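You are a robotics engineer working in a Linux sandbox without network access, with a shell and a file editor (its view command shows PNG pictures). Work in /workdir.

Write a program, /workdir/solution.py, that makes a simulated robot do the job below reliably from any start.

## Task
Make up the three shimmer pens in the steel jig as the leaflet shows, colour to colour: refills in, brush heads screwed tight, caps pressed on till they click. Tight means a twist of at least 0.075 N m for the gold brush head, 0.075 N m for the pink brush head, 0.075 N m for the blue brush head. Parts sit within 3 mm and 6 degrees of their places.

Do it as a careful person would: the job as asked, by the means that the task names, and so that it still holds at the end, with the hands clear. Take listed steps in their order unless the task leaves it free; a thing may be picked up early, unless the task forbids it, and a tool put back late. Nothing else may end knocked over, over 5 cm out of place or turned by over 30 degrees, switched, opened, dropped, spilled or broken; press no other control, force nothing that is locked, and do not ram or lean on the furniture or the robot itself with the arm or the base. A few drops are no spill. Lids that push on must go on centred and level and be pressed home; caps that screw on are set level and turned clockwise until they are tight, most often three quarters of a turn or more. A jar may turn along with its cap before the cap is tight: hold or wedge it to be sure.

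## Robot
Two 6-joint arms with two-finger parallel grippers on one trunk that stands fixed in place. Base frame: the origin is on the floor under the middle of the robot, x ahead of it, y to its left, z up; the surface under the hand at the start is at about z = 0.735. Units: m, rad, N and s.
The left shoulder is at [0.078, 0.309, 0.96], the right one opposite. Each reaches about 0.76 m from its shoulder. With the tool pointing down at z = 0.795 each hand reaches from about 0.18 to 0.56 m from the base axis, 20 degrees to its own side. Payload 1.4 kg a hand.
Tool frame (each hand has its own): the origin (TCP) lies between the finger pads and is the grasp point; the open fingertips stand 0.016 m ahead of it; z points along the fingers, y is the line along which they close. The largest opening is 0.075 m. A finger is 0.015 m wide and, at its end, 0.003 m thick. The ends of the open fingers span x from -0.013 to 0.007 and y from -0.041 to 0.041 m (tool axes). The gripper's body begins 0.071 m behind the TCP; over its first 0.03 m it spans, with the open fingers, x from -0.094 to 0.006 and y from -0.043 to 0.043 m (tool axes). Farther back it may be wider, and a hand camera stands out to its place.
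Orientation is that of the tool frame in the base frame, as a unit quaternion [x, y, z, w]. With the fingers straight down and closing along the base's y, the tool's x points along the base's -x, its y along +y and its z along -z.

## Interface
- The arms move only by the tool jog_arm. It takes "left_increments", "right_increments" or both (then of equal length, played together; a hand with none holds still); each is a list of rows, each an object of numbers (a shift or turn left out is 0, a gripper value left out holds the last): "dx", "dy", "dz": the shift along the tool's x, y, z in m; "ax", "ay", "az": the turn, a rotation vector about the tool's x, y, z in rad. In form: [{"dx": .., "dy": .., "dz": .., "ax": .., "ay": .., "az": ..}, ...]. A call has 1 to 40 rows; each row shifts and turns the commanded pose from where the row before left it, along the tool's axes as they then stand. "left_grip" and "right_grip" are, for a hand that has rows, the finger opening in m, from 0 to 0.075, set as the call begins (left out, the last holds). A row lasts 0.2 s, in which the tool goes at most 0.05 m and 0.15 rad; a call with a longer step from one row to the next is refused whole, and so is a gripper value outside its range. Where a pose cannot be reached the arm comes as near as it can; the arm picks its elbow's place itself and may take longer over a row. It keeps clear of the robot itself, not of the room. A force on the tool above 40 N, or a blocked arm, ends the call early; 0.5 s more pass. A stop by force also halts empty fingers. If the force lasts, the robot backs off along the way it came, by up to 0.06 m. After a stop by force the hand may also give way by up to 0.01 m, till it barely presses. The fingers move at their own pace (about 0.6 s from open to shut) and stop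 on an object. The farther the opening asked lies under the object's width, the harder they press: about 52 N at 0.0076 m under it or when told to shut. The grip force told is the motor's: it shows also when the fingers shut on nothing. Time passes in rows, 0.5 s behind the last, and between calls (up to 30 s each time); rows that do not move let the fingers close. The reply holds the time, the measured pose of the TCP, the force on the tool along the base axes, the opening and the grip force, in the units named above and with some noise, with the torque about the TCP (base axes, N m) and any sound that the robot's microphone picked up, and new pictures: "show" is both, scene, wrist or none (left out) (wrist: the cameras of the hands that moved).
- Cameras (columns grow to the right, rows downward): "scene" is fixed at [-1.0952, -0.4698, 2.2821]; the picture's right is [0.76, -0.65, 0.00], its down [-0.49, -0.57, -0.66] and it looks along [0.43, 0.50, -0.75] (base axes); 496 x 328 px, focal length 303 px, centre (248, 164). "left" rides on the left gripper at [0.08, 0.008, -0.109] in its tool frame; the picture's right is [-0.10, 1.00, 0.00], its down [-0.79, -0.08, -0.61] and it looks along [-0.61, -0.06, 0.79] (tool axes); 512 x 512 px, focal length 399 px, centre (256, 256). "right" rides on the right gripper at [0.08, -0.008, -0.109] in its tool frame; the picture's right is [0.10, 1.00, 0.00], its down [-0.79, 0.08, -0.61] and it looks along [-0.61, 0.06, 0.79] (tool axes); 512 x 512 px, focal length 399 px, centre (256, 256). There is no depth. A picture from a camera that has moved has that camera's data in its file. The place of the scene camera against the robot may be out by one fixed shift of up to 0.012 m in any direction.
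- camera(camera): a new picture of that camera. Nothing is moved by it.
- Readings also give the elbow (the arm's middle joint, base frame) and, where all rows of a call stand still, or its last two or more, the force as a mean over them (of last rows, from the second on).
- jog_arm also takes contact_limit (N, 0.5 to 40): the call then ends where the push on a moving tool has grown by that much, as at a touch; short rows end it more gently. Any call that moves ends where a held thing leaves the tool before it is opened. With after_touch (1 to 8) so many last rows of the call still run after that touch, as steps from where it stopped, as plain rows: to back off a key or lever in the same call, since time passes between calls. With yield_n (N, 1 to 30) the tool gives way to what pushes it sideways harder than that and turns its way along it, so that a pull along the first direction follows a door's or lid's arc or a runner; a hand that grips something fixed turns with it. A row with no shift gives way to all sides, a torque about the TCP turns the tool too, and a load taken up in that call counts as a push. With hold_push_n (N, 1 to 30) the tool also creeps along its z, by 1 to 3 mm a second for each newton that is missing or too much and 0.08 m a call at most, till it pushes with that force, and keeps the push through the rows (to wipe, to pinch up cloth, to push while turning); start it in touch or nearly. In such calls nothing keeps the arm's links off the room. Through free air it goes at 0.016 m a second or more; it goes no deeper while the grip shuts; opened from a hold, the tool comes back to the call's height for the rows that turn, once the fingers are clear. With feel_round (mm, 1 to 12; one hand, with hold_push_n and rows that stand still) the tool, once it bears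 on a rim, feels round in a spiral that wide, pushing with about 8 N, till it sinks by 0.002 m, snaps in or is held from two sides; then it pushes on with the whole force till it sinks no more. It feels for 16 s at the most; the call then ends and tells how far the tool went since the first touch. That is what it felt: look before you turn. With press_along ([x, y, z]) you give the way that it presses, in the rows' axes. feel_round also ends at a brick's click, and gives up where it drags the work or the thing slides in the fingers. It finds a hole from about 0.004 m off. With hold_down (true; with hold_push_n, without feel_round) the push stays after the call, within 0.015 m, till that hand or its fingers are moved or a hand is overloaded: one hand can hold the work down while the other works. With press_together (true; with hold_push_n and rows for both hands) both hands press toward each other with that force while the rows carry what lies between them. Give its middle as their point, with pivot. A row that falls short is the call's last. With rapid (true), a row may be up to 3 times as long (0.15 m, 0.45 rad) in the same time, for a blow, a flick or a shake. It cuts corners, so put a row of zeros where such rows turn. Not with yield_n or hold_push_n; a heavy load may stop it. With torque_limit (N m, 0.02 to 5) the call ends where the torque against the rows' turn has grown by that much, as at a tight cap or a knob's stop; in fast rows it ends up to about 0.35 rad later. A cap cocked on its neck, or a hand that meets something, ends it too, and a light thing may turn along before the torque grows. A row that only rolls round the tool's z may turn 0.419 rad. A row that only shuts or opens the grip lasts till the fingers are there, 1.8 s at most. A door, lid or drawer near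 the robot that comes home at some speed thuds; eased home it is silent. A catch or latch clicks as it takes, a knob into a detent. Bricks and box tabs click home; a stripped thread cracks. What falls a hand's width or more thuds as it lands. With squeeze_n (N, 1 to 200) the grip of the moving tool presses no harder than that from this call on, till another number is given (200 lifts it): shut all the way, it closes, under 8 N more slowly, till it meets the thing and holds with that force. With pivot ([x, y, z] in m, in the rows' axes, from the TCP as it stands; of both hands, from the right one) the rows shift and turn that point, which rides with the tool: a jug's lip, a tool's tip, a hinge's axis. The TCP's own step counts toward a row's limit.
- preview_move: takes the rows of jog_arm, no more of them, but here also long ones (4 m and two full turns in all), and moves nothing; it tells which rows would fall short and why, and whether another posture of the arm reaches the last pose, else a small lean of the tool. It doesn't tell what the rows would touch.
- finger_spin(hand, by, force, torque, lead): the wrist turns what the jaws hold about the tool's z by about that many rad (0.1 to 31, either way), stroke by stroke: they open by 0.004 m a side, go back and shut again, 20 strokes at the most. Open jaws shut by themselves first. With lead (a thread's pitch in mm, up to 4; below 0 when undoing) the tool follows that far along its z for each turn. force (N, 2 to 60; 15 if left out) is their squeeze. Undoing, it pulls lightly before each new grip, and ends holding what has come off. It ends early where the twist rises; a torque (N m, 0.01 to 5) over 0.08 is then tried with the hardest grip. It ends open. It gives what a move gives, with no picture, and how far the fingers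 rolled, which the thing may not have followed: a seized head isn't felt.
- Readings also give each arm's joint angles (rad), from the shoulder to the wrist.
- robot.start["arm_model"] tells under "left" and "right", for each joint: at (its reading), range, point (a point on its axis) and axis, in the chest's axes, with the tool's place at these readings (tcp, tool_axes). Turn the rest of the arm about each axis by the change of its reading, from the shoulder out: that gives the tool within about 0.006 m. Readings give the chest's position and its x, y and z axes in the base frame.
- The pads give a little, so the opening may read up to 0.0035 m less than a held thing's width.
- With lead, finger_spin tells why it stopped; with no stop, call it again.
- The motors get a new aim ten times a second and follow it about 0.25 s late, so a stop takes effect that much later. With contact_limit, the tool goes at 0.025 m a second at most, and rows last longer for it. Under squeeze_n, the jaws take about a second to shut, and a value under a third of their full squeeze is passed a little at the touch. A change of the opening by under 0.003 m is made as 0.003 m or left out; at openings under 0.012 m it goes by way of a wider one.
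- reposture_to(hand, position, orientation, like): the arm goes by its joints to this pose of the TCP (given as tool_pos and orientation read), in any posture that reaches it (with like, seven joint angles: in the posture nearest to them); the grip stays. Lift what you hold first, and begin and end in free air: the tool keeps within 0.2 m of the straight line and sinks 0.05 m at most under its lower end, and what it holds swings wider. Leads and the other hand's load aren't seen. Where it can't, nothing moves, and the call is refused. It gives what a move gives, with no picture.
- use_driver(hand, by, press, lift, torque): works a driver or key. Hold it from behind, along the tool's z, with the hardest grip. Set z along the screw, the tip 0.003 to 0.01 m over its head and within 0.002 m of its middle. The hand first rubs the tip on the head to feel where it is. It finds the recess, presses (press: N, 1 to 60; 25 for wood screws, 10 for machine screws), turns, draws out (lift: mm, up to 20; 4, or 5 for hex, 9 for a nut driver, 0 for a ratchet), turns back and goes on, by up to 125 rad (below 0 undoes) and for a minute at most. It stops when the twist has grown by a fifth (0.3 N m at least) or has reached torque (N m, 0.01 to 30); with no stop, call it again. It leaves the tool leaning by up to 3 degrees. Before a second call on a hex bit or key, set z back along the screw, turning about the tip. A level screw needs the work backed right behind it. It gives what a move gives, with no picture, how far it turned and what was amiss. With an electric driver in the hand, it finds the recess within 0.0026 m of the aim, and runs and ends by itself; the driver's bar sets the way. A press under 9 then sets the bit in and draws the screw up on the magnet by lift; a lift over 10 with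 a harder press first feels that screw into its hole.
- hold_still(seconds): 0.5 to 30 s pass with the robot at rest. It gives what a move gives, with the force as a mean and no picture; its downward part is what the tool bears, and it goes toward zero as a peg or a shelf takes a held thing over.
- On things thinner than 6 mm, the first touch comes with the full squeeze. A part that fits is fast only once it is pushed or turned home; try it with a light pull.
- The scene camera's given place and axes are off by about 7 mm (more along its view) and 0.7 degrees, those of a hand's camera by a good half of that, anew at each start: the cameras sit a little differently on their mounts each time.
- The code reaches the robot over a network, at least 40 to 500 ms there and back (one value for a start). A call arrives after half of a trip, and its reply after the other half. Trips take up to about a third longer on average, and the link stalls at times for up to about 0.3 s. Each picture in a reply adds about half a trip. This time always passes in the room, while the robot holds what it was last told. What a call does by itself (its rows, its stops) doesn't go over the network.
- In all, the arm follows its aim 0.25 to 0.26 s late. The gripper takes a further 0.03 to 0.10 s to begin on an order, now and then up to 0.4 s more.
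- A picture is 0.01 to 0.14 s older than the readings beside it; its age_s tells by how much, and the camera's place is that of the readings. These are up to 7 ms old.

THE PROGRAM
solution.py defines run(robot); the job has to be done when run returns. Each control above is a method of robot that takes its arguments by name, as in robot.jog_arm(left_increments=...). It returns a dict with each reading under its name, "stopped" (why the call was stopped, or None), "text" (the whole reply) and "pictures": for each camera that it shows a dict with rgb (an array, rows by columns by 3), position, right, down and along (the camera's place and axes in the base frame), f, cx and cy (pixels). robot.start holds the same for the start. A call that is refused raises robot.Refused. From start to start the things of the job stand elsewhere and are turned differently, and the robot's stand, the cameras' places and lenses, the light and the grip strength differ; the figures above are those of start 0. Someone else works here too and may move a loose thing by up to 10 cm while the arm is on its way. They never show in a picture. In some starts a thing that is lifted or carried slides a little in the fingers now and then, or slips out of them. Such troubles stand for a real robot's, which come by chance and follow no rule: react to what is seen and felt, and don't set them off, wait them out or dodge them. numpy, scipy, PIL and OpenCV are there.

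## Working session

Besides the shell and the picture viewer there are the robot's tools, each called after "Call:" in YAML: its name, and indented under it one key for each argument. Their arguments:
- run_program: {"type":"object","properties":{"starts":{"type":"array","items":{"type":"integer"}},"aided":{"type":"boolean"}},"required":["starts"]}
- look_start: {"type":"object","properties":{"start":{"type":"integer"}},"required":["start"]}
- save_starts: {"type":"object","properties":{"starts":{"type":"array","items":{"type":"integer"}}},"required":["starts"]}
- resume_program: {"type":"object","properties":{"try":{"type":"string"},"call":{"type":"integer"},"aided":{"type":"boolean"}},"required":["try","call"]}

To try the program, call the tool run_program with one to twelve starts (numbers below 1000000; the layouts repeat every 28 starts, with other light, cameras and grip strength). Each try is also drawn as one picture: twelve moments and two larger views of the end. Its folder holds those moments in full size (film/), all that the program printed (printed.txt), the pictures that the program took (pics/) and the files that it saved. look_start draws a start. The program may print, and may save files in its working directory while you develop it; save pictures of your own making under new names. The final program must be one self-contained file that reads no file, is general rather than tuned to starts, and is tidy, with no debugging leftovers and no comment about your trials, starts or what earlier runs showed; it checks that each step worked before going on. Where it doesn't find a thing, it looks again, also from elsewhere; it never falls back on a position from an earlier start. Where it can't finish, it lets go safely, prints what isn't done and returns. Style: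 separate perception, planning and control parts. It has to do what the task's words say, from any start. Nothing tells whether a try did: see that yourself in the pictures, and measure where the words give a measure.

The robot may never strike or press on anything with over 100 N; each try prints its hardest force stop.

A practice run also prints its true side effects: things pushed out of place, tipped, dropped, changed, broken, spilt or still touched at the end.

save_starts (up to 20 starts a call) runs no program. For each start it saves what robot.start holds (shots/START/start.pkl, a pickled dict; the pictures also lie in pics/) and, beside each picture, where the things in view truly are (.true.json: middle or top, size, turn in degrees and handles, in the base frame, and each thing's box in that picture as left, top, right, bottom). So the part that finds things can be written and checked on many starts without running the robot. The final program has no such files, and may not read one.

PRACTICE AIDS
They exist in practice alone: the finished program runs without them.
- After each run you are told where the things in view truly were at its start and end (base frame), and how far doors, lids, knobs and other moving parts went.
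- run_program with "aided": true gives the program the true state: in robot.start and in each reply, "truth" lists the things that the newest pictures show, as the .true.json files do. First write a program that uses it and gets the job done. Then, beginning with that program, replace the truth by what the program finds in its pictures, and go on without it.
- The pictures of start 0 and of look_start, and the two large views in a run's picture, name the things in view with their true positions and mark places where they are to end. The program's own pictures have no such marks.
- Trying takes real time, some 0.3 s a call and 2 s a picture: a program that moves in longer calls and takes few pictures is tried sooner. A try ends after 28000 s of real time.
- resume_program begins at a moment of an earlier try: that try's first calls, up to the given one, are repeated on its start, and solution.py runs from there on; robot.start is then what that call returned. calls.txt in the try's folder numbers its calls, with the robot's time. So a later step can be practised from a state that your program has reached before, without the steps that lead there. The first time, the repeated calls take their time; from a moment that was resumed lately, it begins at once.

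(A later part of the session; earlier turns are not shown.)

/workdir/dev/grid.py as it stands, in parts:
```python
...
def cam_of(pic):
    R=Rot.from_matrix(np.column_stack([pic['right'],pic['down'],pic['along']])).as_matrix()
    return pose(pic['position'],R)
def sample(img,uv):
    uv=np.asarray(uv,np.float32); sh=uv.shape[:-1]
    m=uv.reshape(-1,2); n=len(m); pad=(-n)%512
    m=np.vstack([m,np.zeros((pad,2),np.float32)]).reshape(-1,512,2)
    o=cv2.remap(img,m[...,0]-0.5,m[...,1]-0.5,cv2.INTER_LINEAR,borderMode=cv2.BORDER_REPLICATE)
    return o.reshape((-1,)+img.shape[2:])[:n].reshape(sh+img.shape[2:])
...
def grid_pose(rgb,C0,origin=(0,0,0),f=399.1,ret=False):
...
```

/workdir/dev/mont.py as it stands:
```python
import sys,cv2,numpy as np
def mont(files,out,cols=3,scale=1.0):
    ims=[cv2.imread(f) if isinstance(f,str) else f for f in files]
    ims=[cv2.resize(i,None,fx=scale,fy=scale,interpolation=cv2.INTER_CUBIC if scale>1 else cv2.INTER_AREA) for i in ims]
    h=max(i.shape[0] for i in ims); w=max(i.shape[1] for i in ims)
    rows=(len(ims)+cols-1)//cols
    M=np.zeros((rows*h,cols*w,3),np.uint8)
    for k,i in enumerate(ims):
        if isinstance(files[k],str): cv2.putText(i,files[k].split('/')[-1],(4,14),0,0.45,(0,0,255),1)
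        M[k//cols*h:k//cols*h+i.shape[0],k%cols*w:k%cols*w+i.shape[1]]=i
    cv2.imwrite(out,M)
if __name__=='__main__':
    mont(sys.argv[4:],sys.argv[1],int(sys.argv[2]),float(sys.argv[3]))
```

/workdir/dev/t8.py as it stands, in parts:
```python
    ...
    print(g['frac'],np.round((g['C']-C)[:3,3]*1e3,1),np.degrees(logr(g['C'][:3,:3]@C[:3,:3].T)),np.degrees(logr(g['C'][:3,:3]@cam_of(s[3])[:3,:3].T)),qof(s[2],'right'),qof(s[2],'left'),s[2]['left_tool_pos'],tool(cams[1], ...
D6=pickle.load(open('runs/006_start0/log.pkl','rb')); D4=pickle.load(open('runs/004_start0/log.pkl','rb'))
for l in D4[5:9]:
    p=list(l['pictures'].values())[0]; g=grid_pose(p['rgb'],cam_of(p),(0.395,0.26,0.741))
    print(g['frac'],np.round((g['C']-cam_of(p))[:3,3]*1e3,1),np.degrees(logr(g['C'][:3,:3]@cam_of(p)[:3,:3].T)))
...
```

View /tmp/m.png

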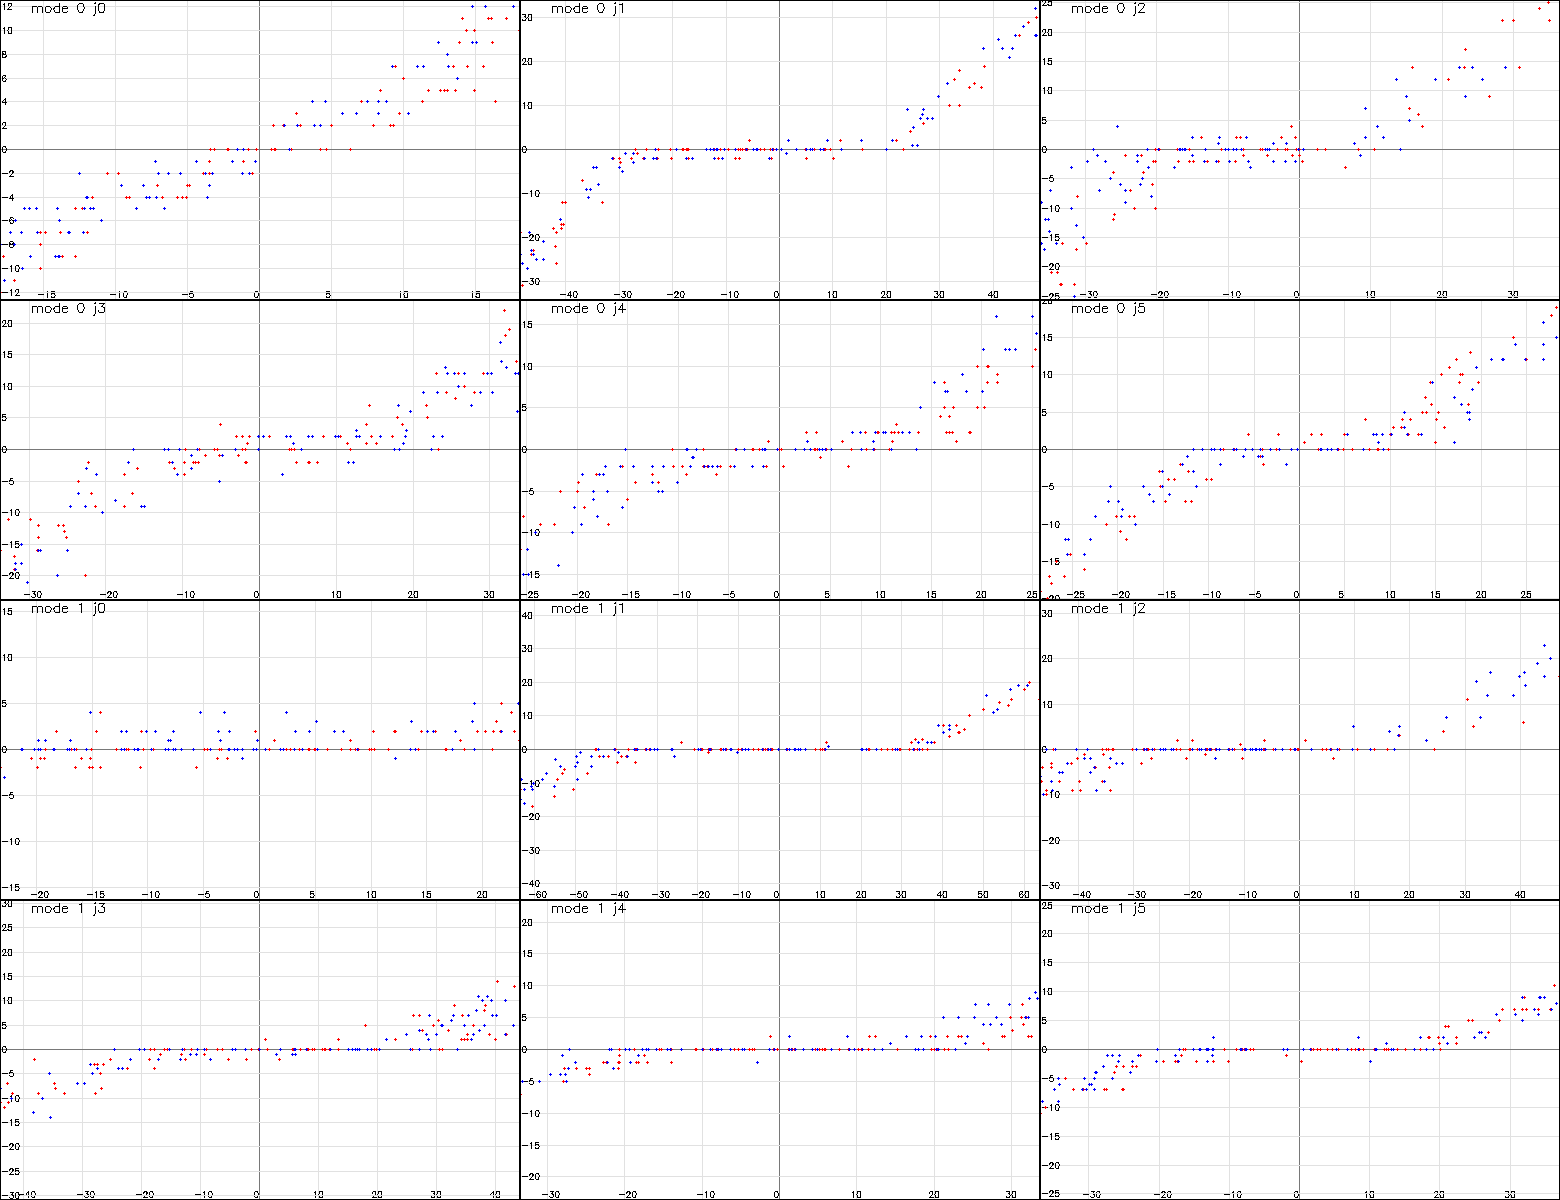

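```bash
cd /workdir; cat > dev/t9.py <<'E'
import sys,time; sys.path.insert(0,'dev')
from grid import *
D=pickle.load(open('runs/006_start0/log.pkl','rb')); G=pickle.load(open('/tmp/g0.pkl','rb'))
V=[(s[3]['rgb'],g['C']) for s,g in zip(D['shots'],G)]
for l in pickle.load(open('runs/004_start0/log.pkl','rb')):
    p=list(l['pictures'].values())[0]; g=grid_pose(p['rgb'],cam_of(p),(0.395,0.26,0.741))
    if g and g['frac']>0.9: V.append((p['rgb'],g['C']))
def proj(C,P):
    c=(P-C[:3,3])@C[:3,:3]; return c[...,:2]/c[...,2:]*399.1+256
def rect(c,u,L,n=2,res=0.0001):
    c=np.array(c); u=np.array(u); sc=[]
    for rgb,C in V:
        v=c-C[:3,3]; d=np.linalg.norm(v); U=proj(C,np.array([c+u*L/2,c-u*L/2,c]))
        if U.min()<10 or U.max()>500 or (v@C[:3,2])<0 or sample(rgb,U).max(1).min()<60 or U[:,1].max()>330: sc.append(9); continue
        sc.append(d/np.linalg.norm(np.cross(v/d,u))**3)
    out=[]
    for i in np.argsort(sc)[:n]:
        rgb,C=V[i]; s=np.cross(u,c-C[:3,3]); s/=np.linalg.norm(s)
        A,B=np.meshgrid(np.arange(-0.045,0.045,res),np.arange(-0.014,0.014,res))
        uv=proj(C,c+A[...,None]*u+B[...,None]*s).astype('f4')-0.5
        im=cv2.remap(rgb[...,::-1].copy(),uv[...,0],uv[...,1],cv2.INTER_CUBIC)
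        for a in range(-45,45,5):
            x=int((a*1e-3+0.045)/res); cv2.line(im,(x,0),(x,8),(255,255,255)); cv2.putText(im,str(a),(x-8,20),0,0.35,(255,255,255))
            for b in (-10,-5,0,5,10): cv2.circle(im,(x,int((b*1e-3+.014)/res)),1,(0,0,255),-1)
        v=c-C[:3,3]; print(round(np.linalg.norm(v),3),round(np.degrees(np.arcsin(v@u/np.linalg.norm(v)))))
        out.append(im)
    return np.hstack(out)
ax=lambda y:[np.cos(np.radians(y-90)),np.sin(np.radians(y-90)),0]
M=[rect([0.477,-0.198,0.752],ax(161),0.057),rect([0.614,-0.19,0.752],ax(175),0.043),rect([0.529,-0.22,0.752],ax(50),0.043),rect([0.47,0.15,0.7835],[0,0,1.],0.08),rect([0.57,0.095,0.7835],[0,0,1.],0.08)]
cv2.imwrite('/tmp/m.png',np.vstack(M))
E
python3 dev/t9.py
```

```text
0.257 2
0.26 11
0.231 8
0.304 13
0.266 9
0.265 13
0.234 -30
0.559 -23
0.332 -20
0.385 -22
```

View /tmp/m.png

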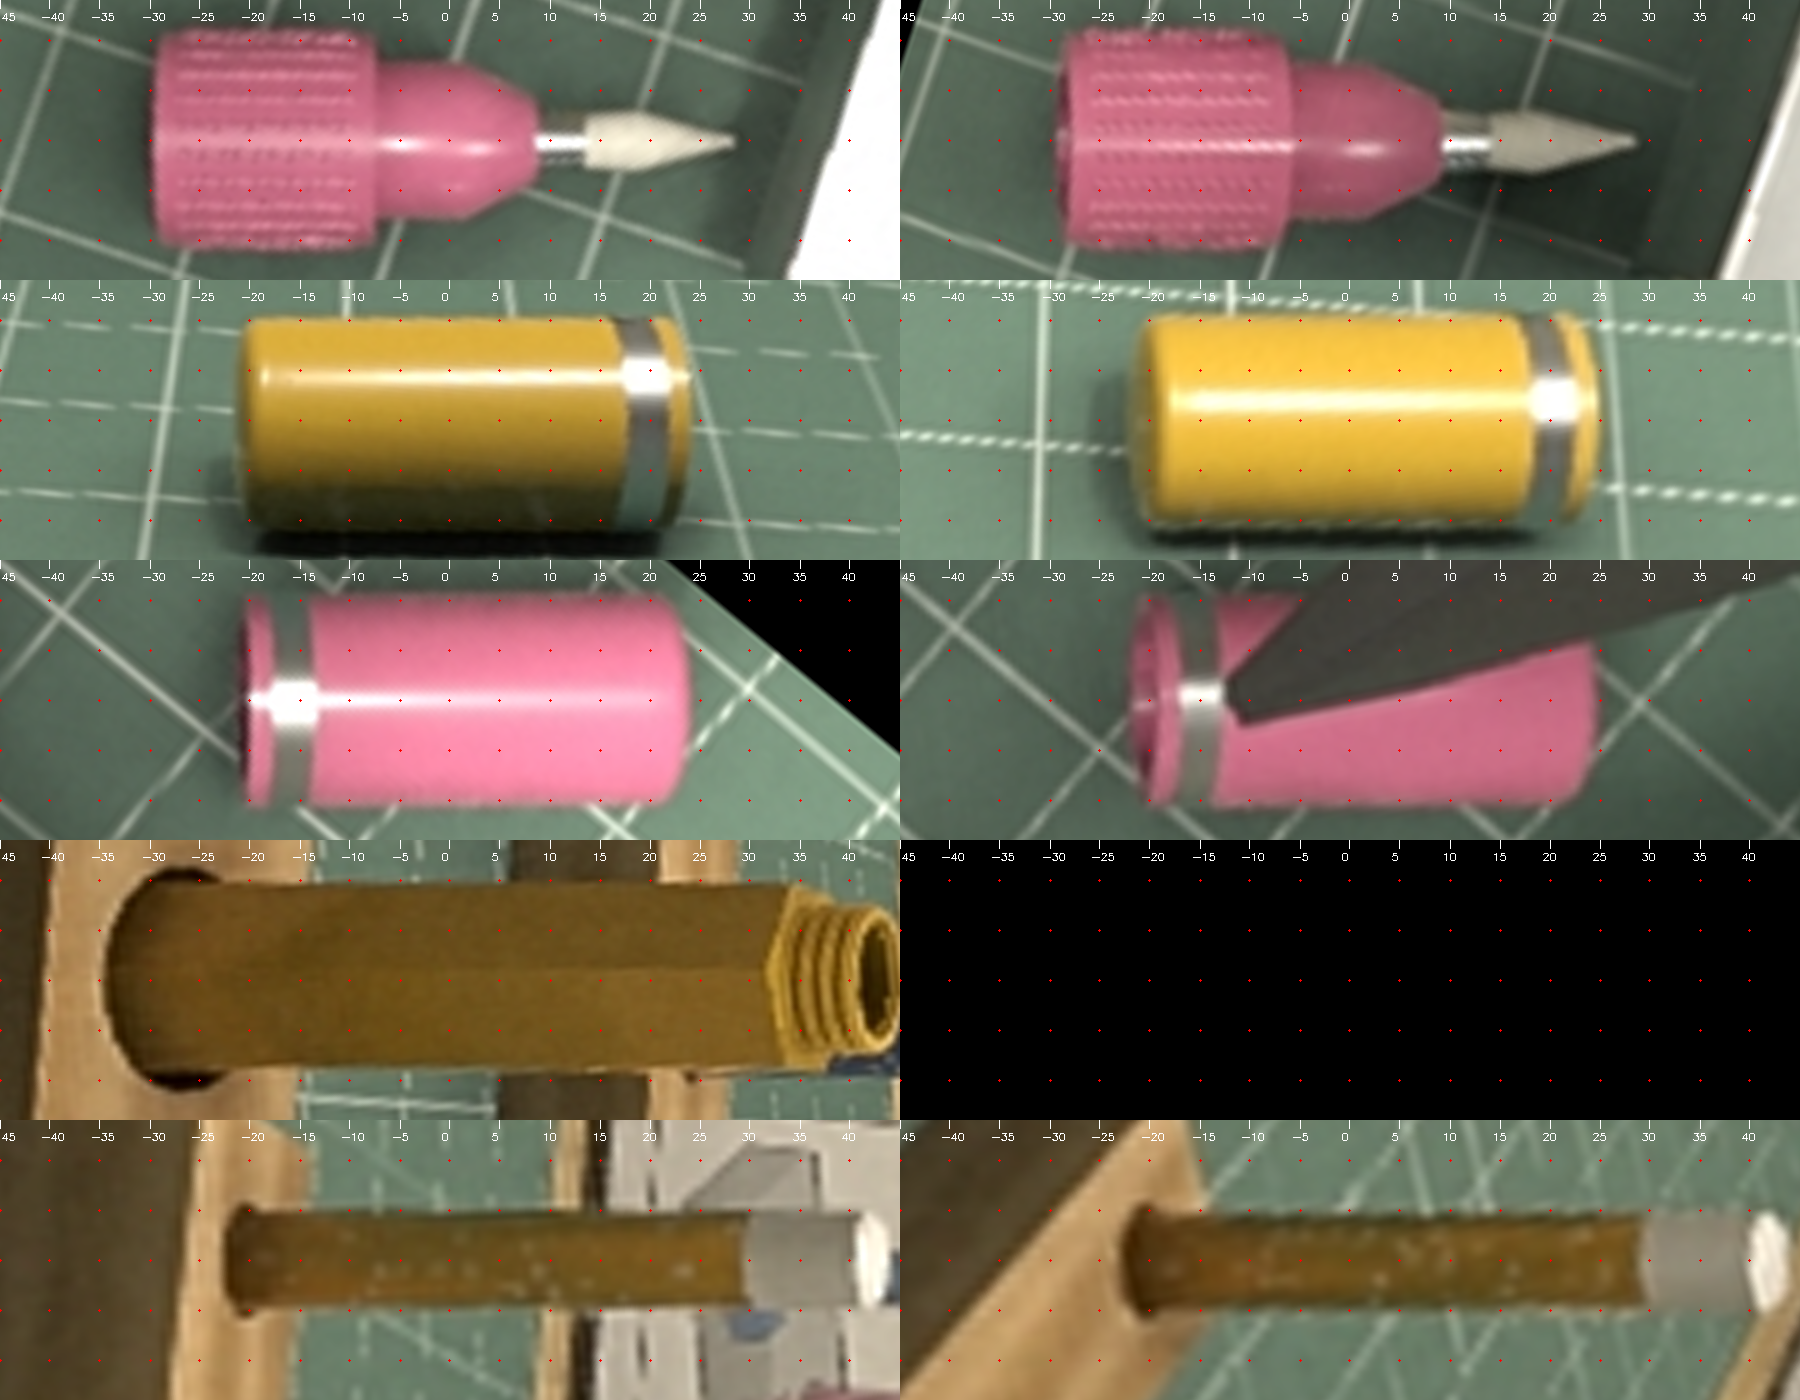

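```bash
cd /workdir; cat > dev/t10.py <<'E'
exec(open('dev/t9.py').read().split('def rect')[0])
c=np.array([0.505,-0.07,0.771]); res=0.0002
sc=[]
for rgb,C in V:
    U=proj(C,c+np.array([[0,-0.06,0],[0,0.0,0],[0,0.06,0]])); v=c-C[:3,3]
    sc.append(9 if U.min()<30 or U.max()>480 or U[:,1].max()>215 else np.linalg.norm(v)**2/-v[2])
out=[]
for i in np.argsort(sc)[:3]:
    rgb,C=V[i]; Y,X=np.meshgrid(np.arange(0.105,-0.105,-res),np.arange(0.04,-0.05,-res))
    uv=proj(C,c+np.stack([X,Y,0*X],-1)).astype('f4')-0.5
    im=cv2.remap(rgb[...,::-1].copy(),uv[...,0],uv[...,1],cv2.INTER_CUBIC)
    for a in range(-100,105,5):
        for b in range(-45,40,5): cv2.circle(im,(int(round((0.105-a*1e-3)/res)),int(round((0.04-b*1e-3)/res))),2 if b==0 and a%55==0 else 1,(0,0,255),-1)
    print(C[:3,3]-c); out.append(im)
cv2.imwrite('/tmp/m.png',np.vstack(out))
from mont import mont
import glob
ims=[]
for s in range(28):
    p=pickle.load(open(f'shots/{s}/start.pkl','rb'))['pictures']
    ims.append(np.hstack([p['right']['rgb'][100:400,212:,::-1],p['left']['rgb'][100:400,:150,::-1]]))
mont(ims,'/tmp/m2.png',5,0.75)
E
python3 dev/t10.py
```

```text
[-0.0256 -0.1841  0.1997]
[-0.2322 -0.0185  0.2215]
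[-0.2292  0.0481  0.2135]
```

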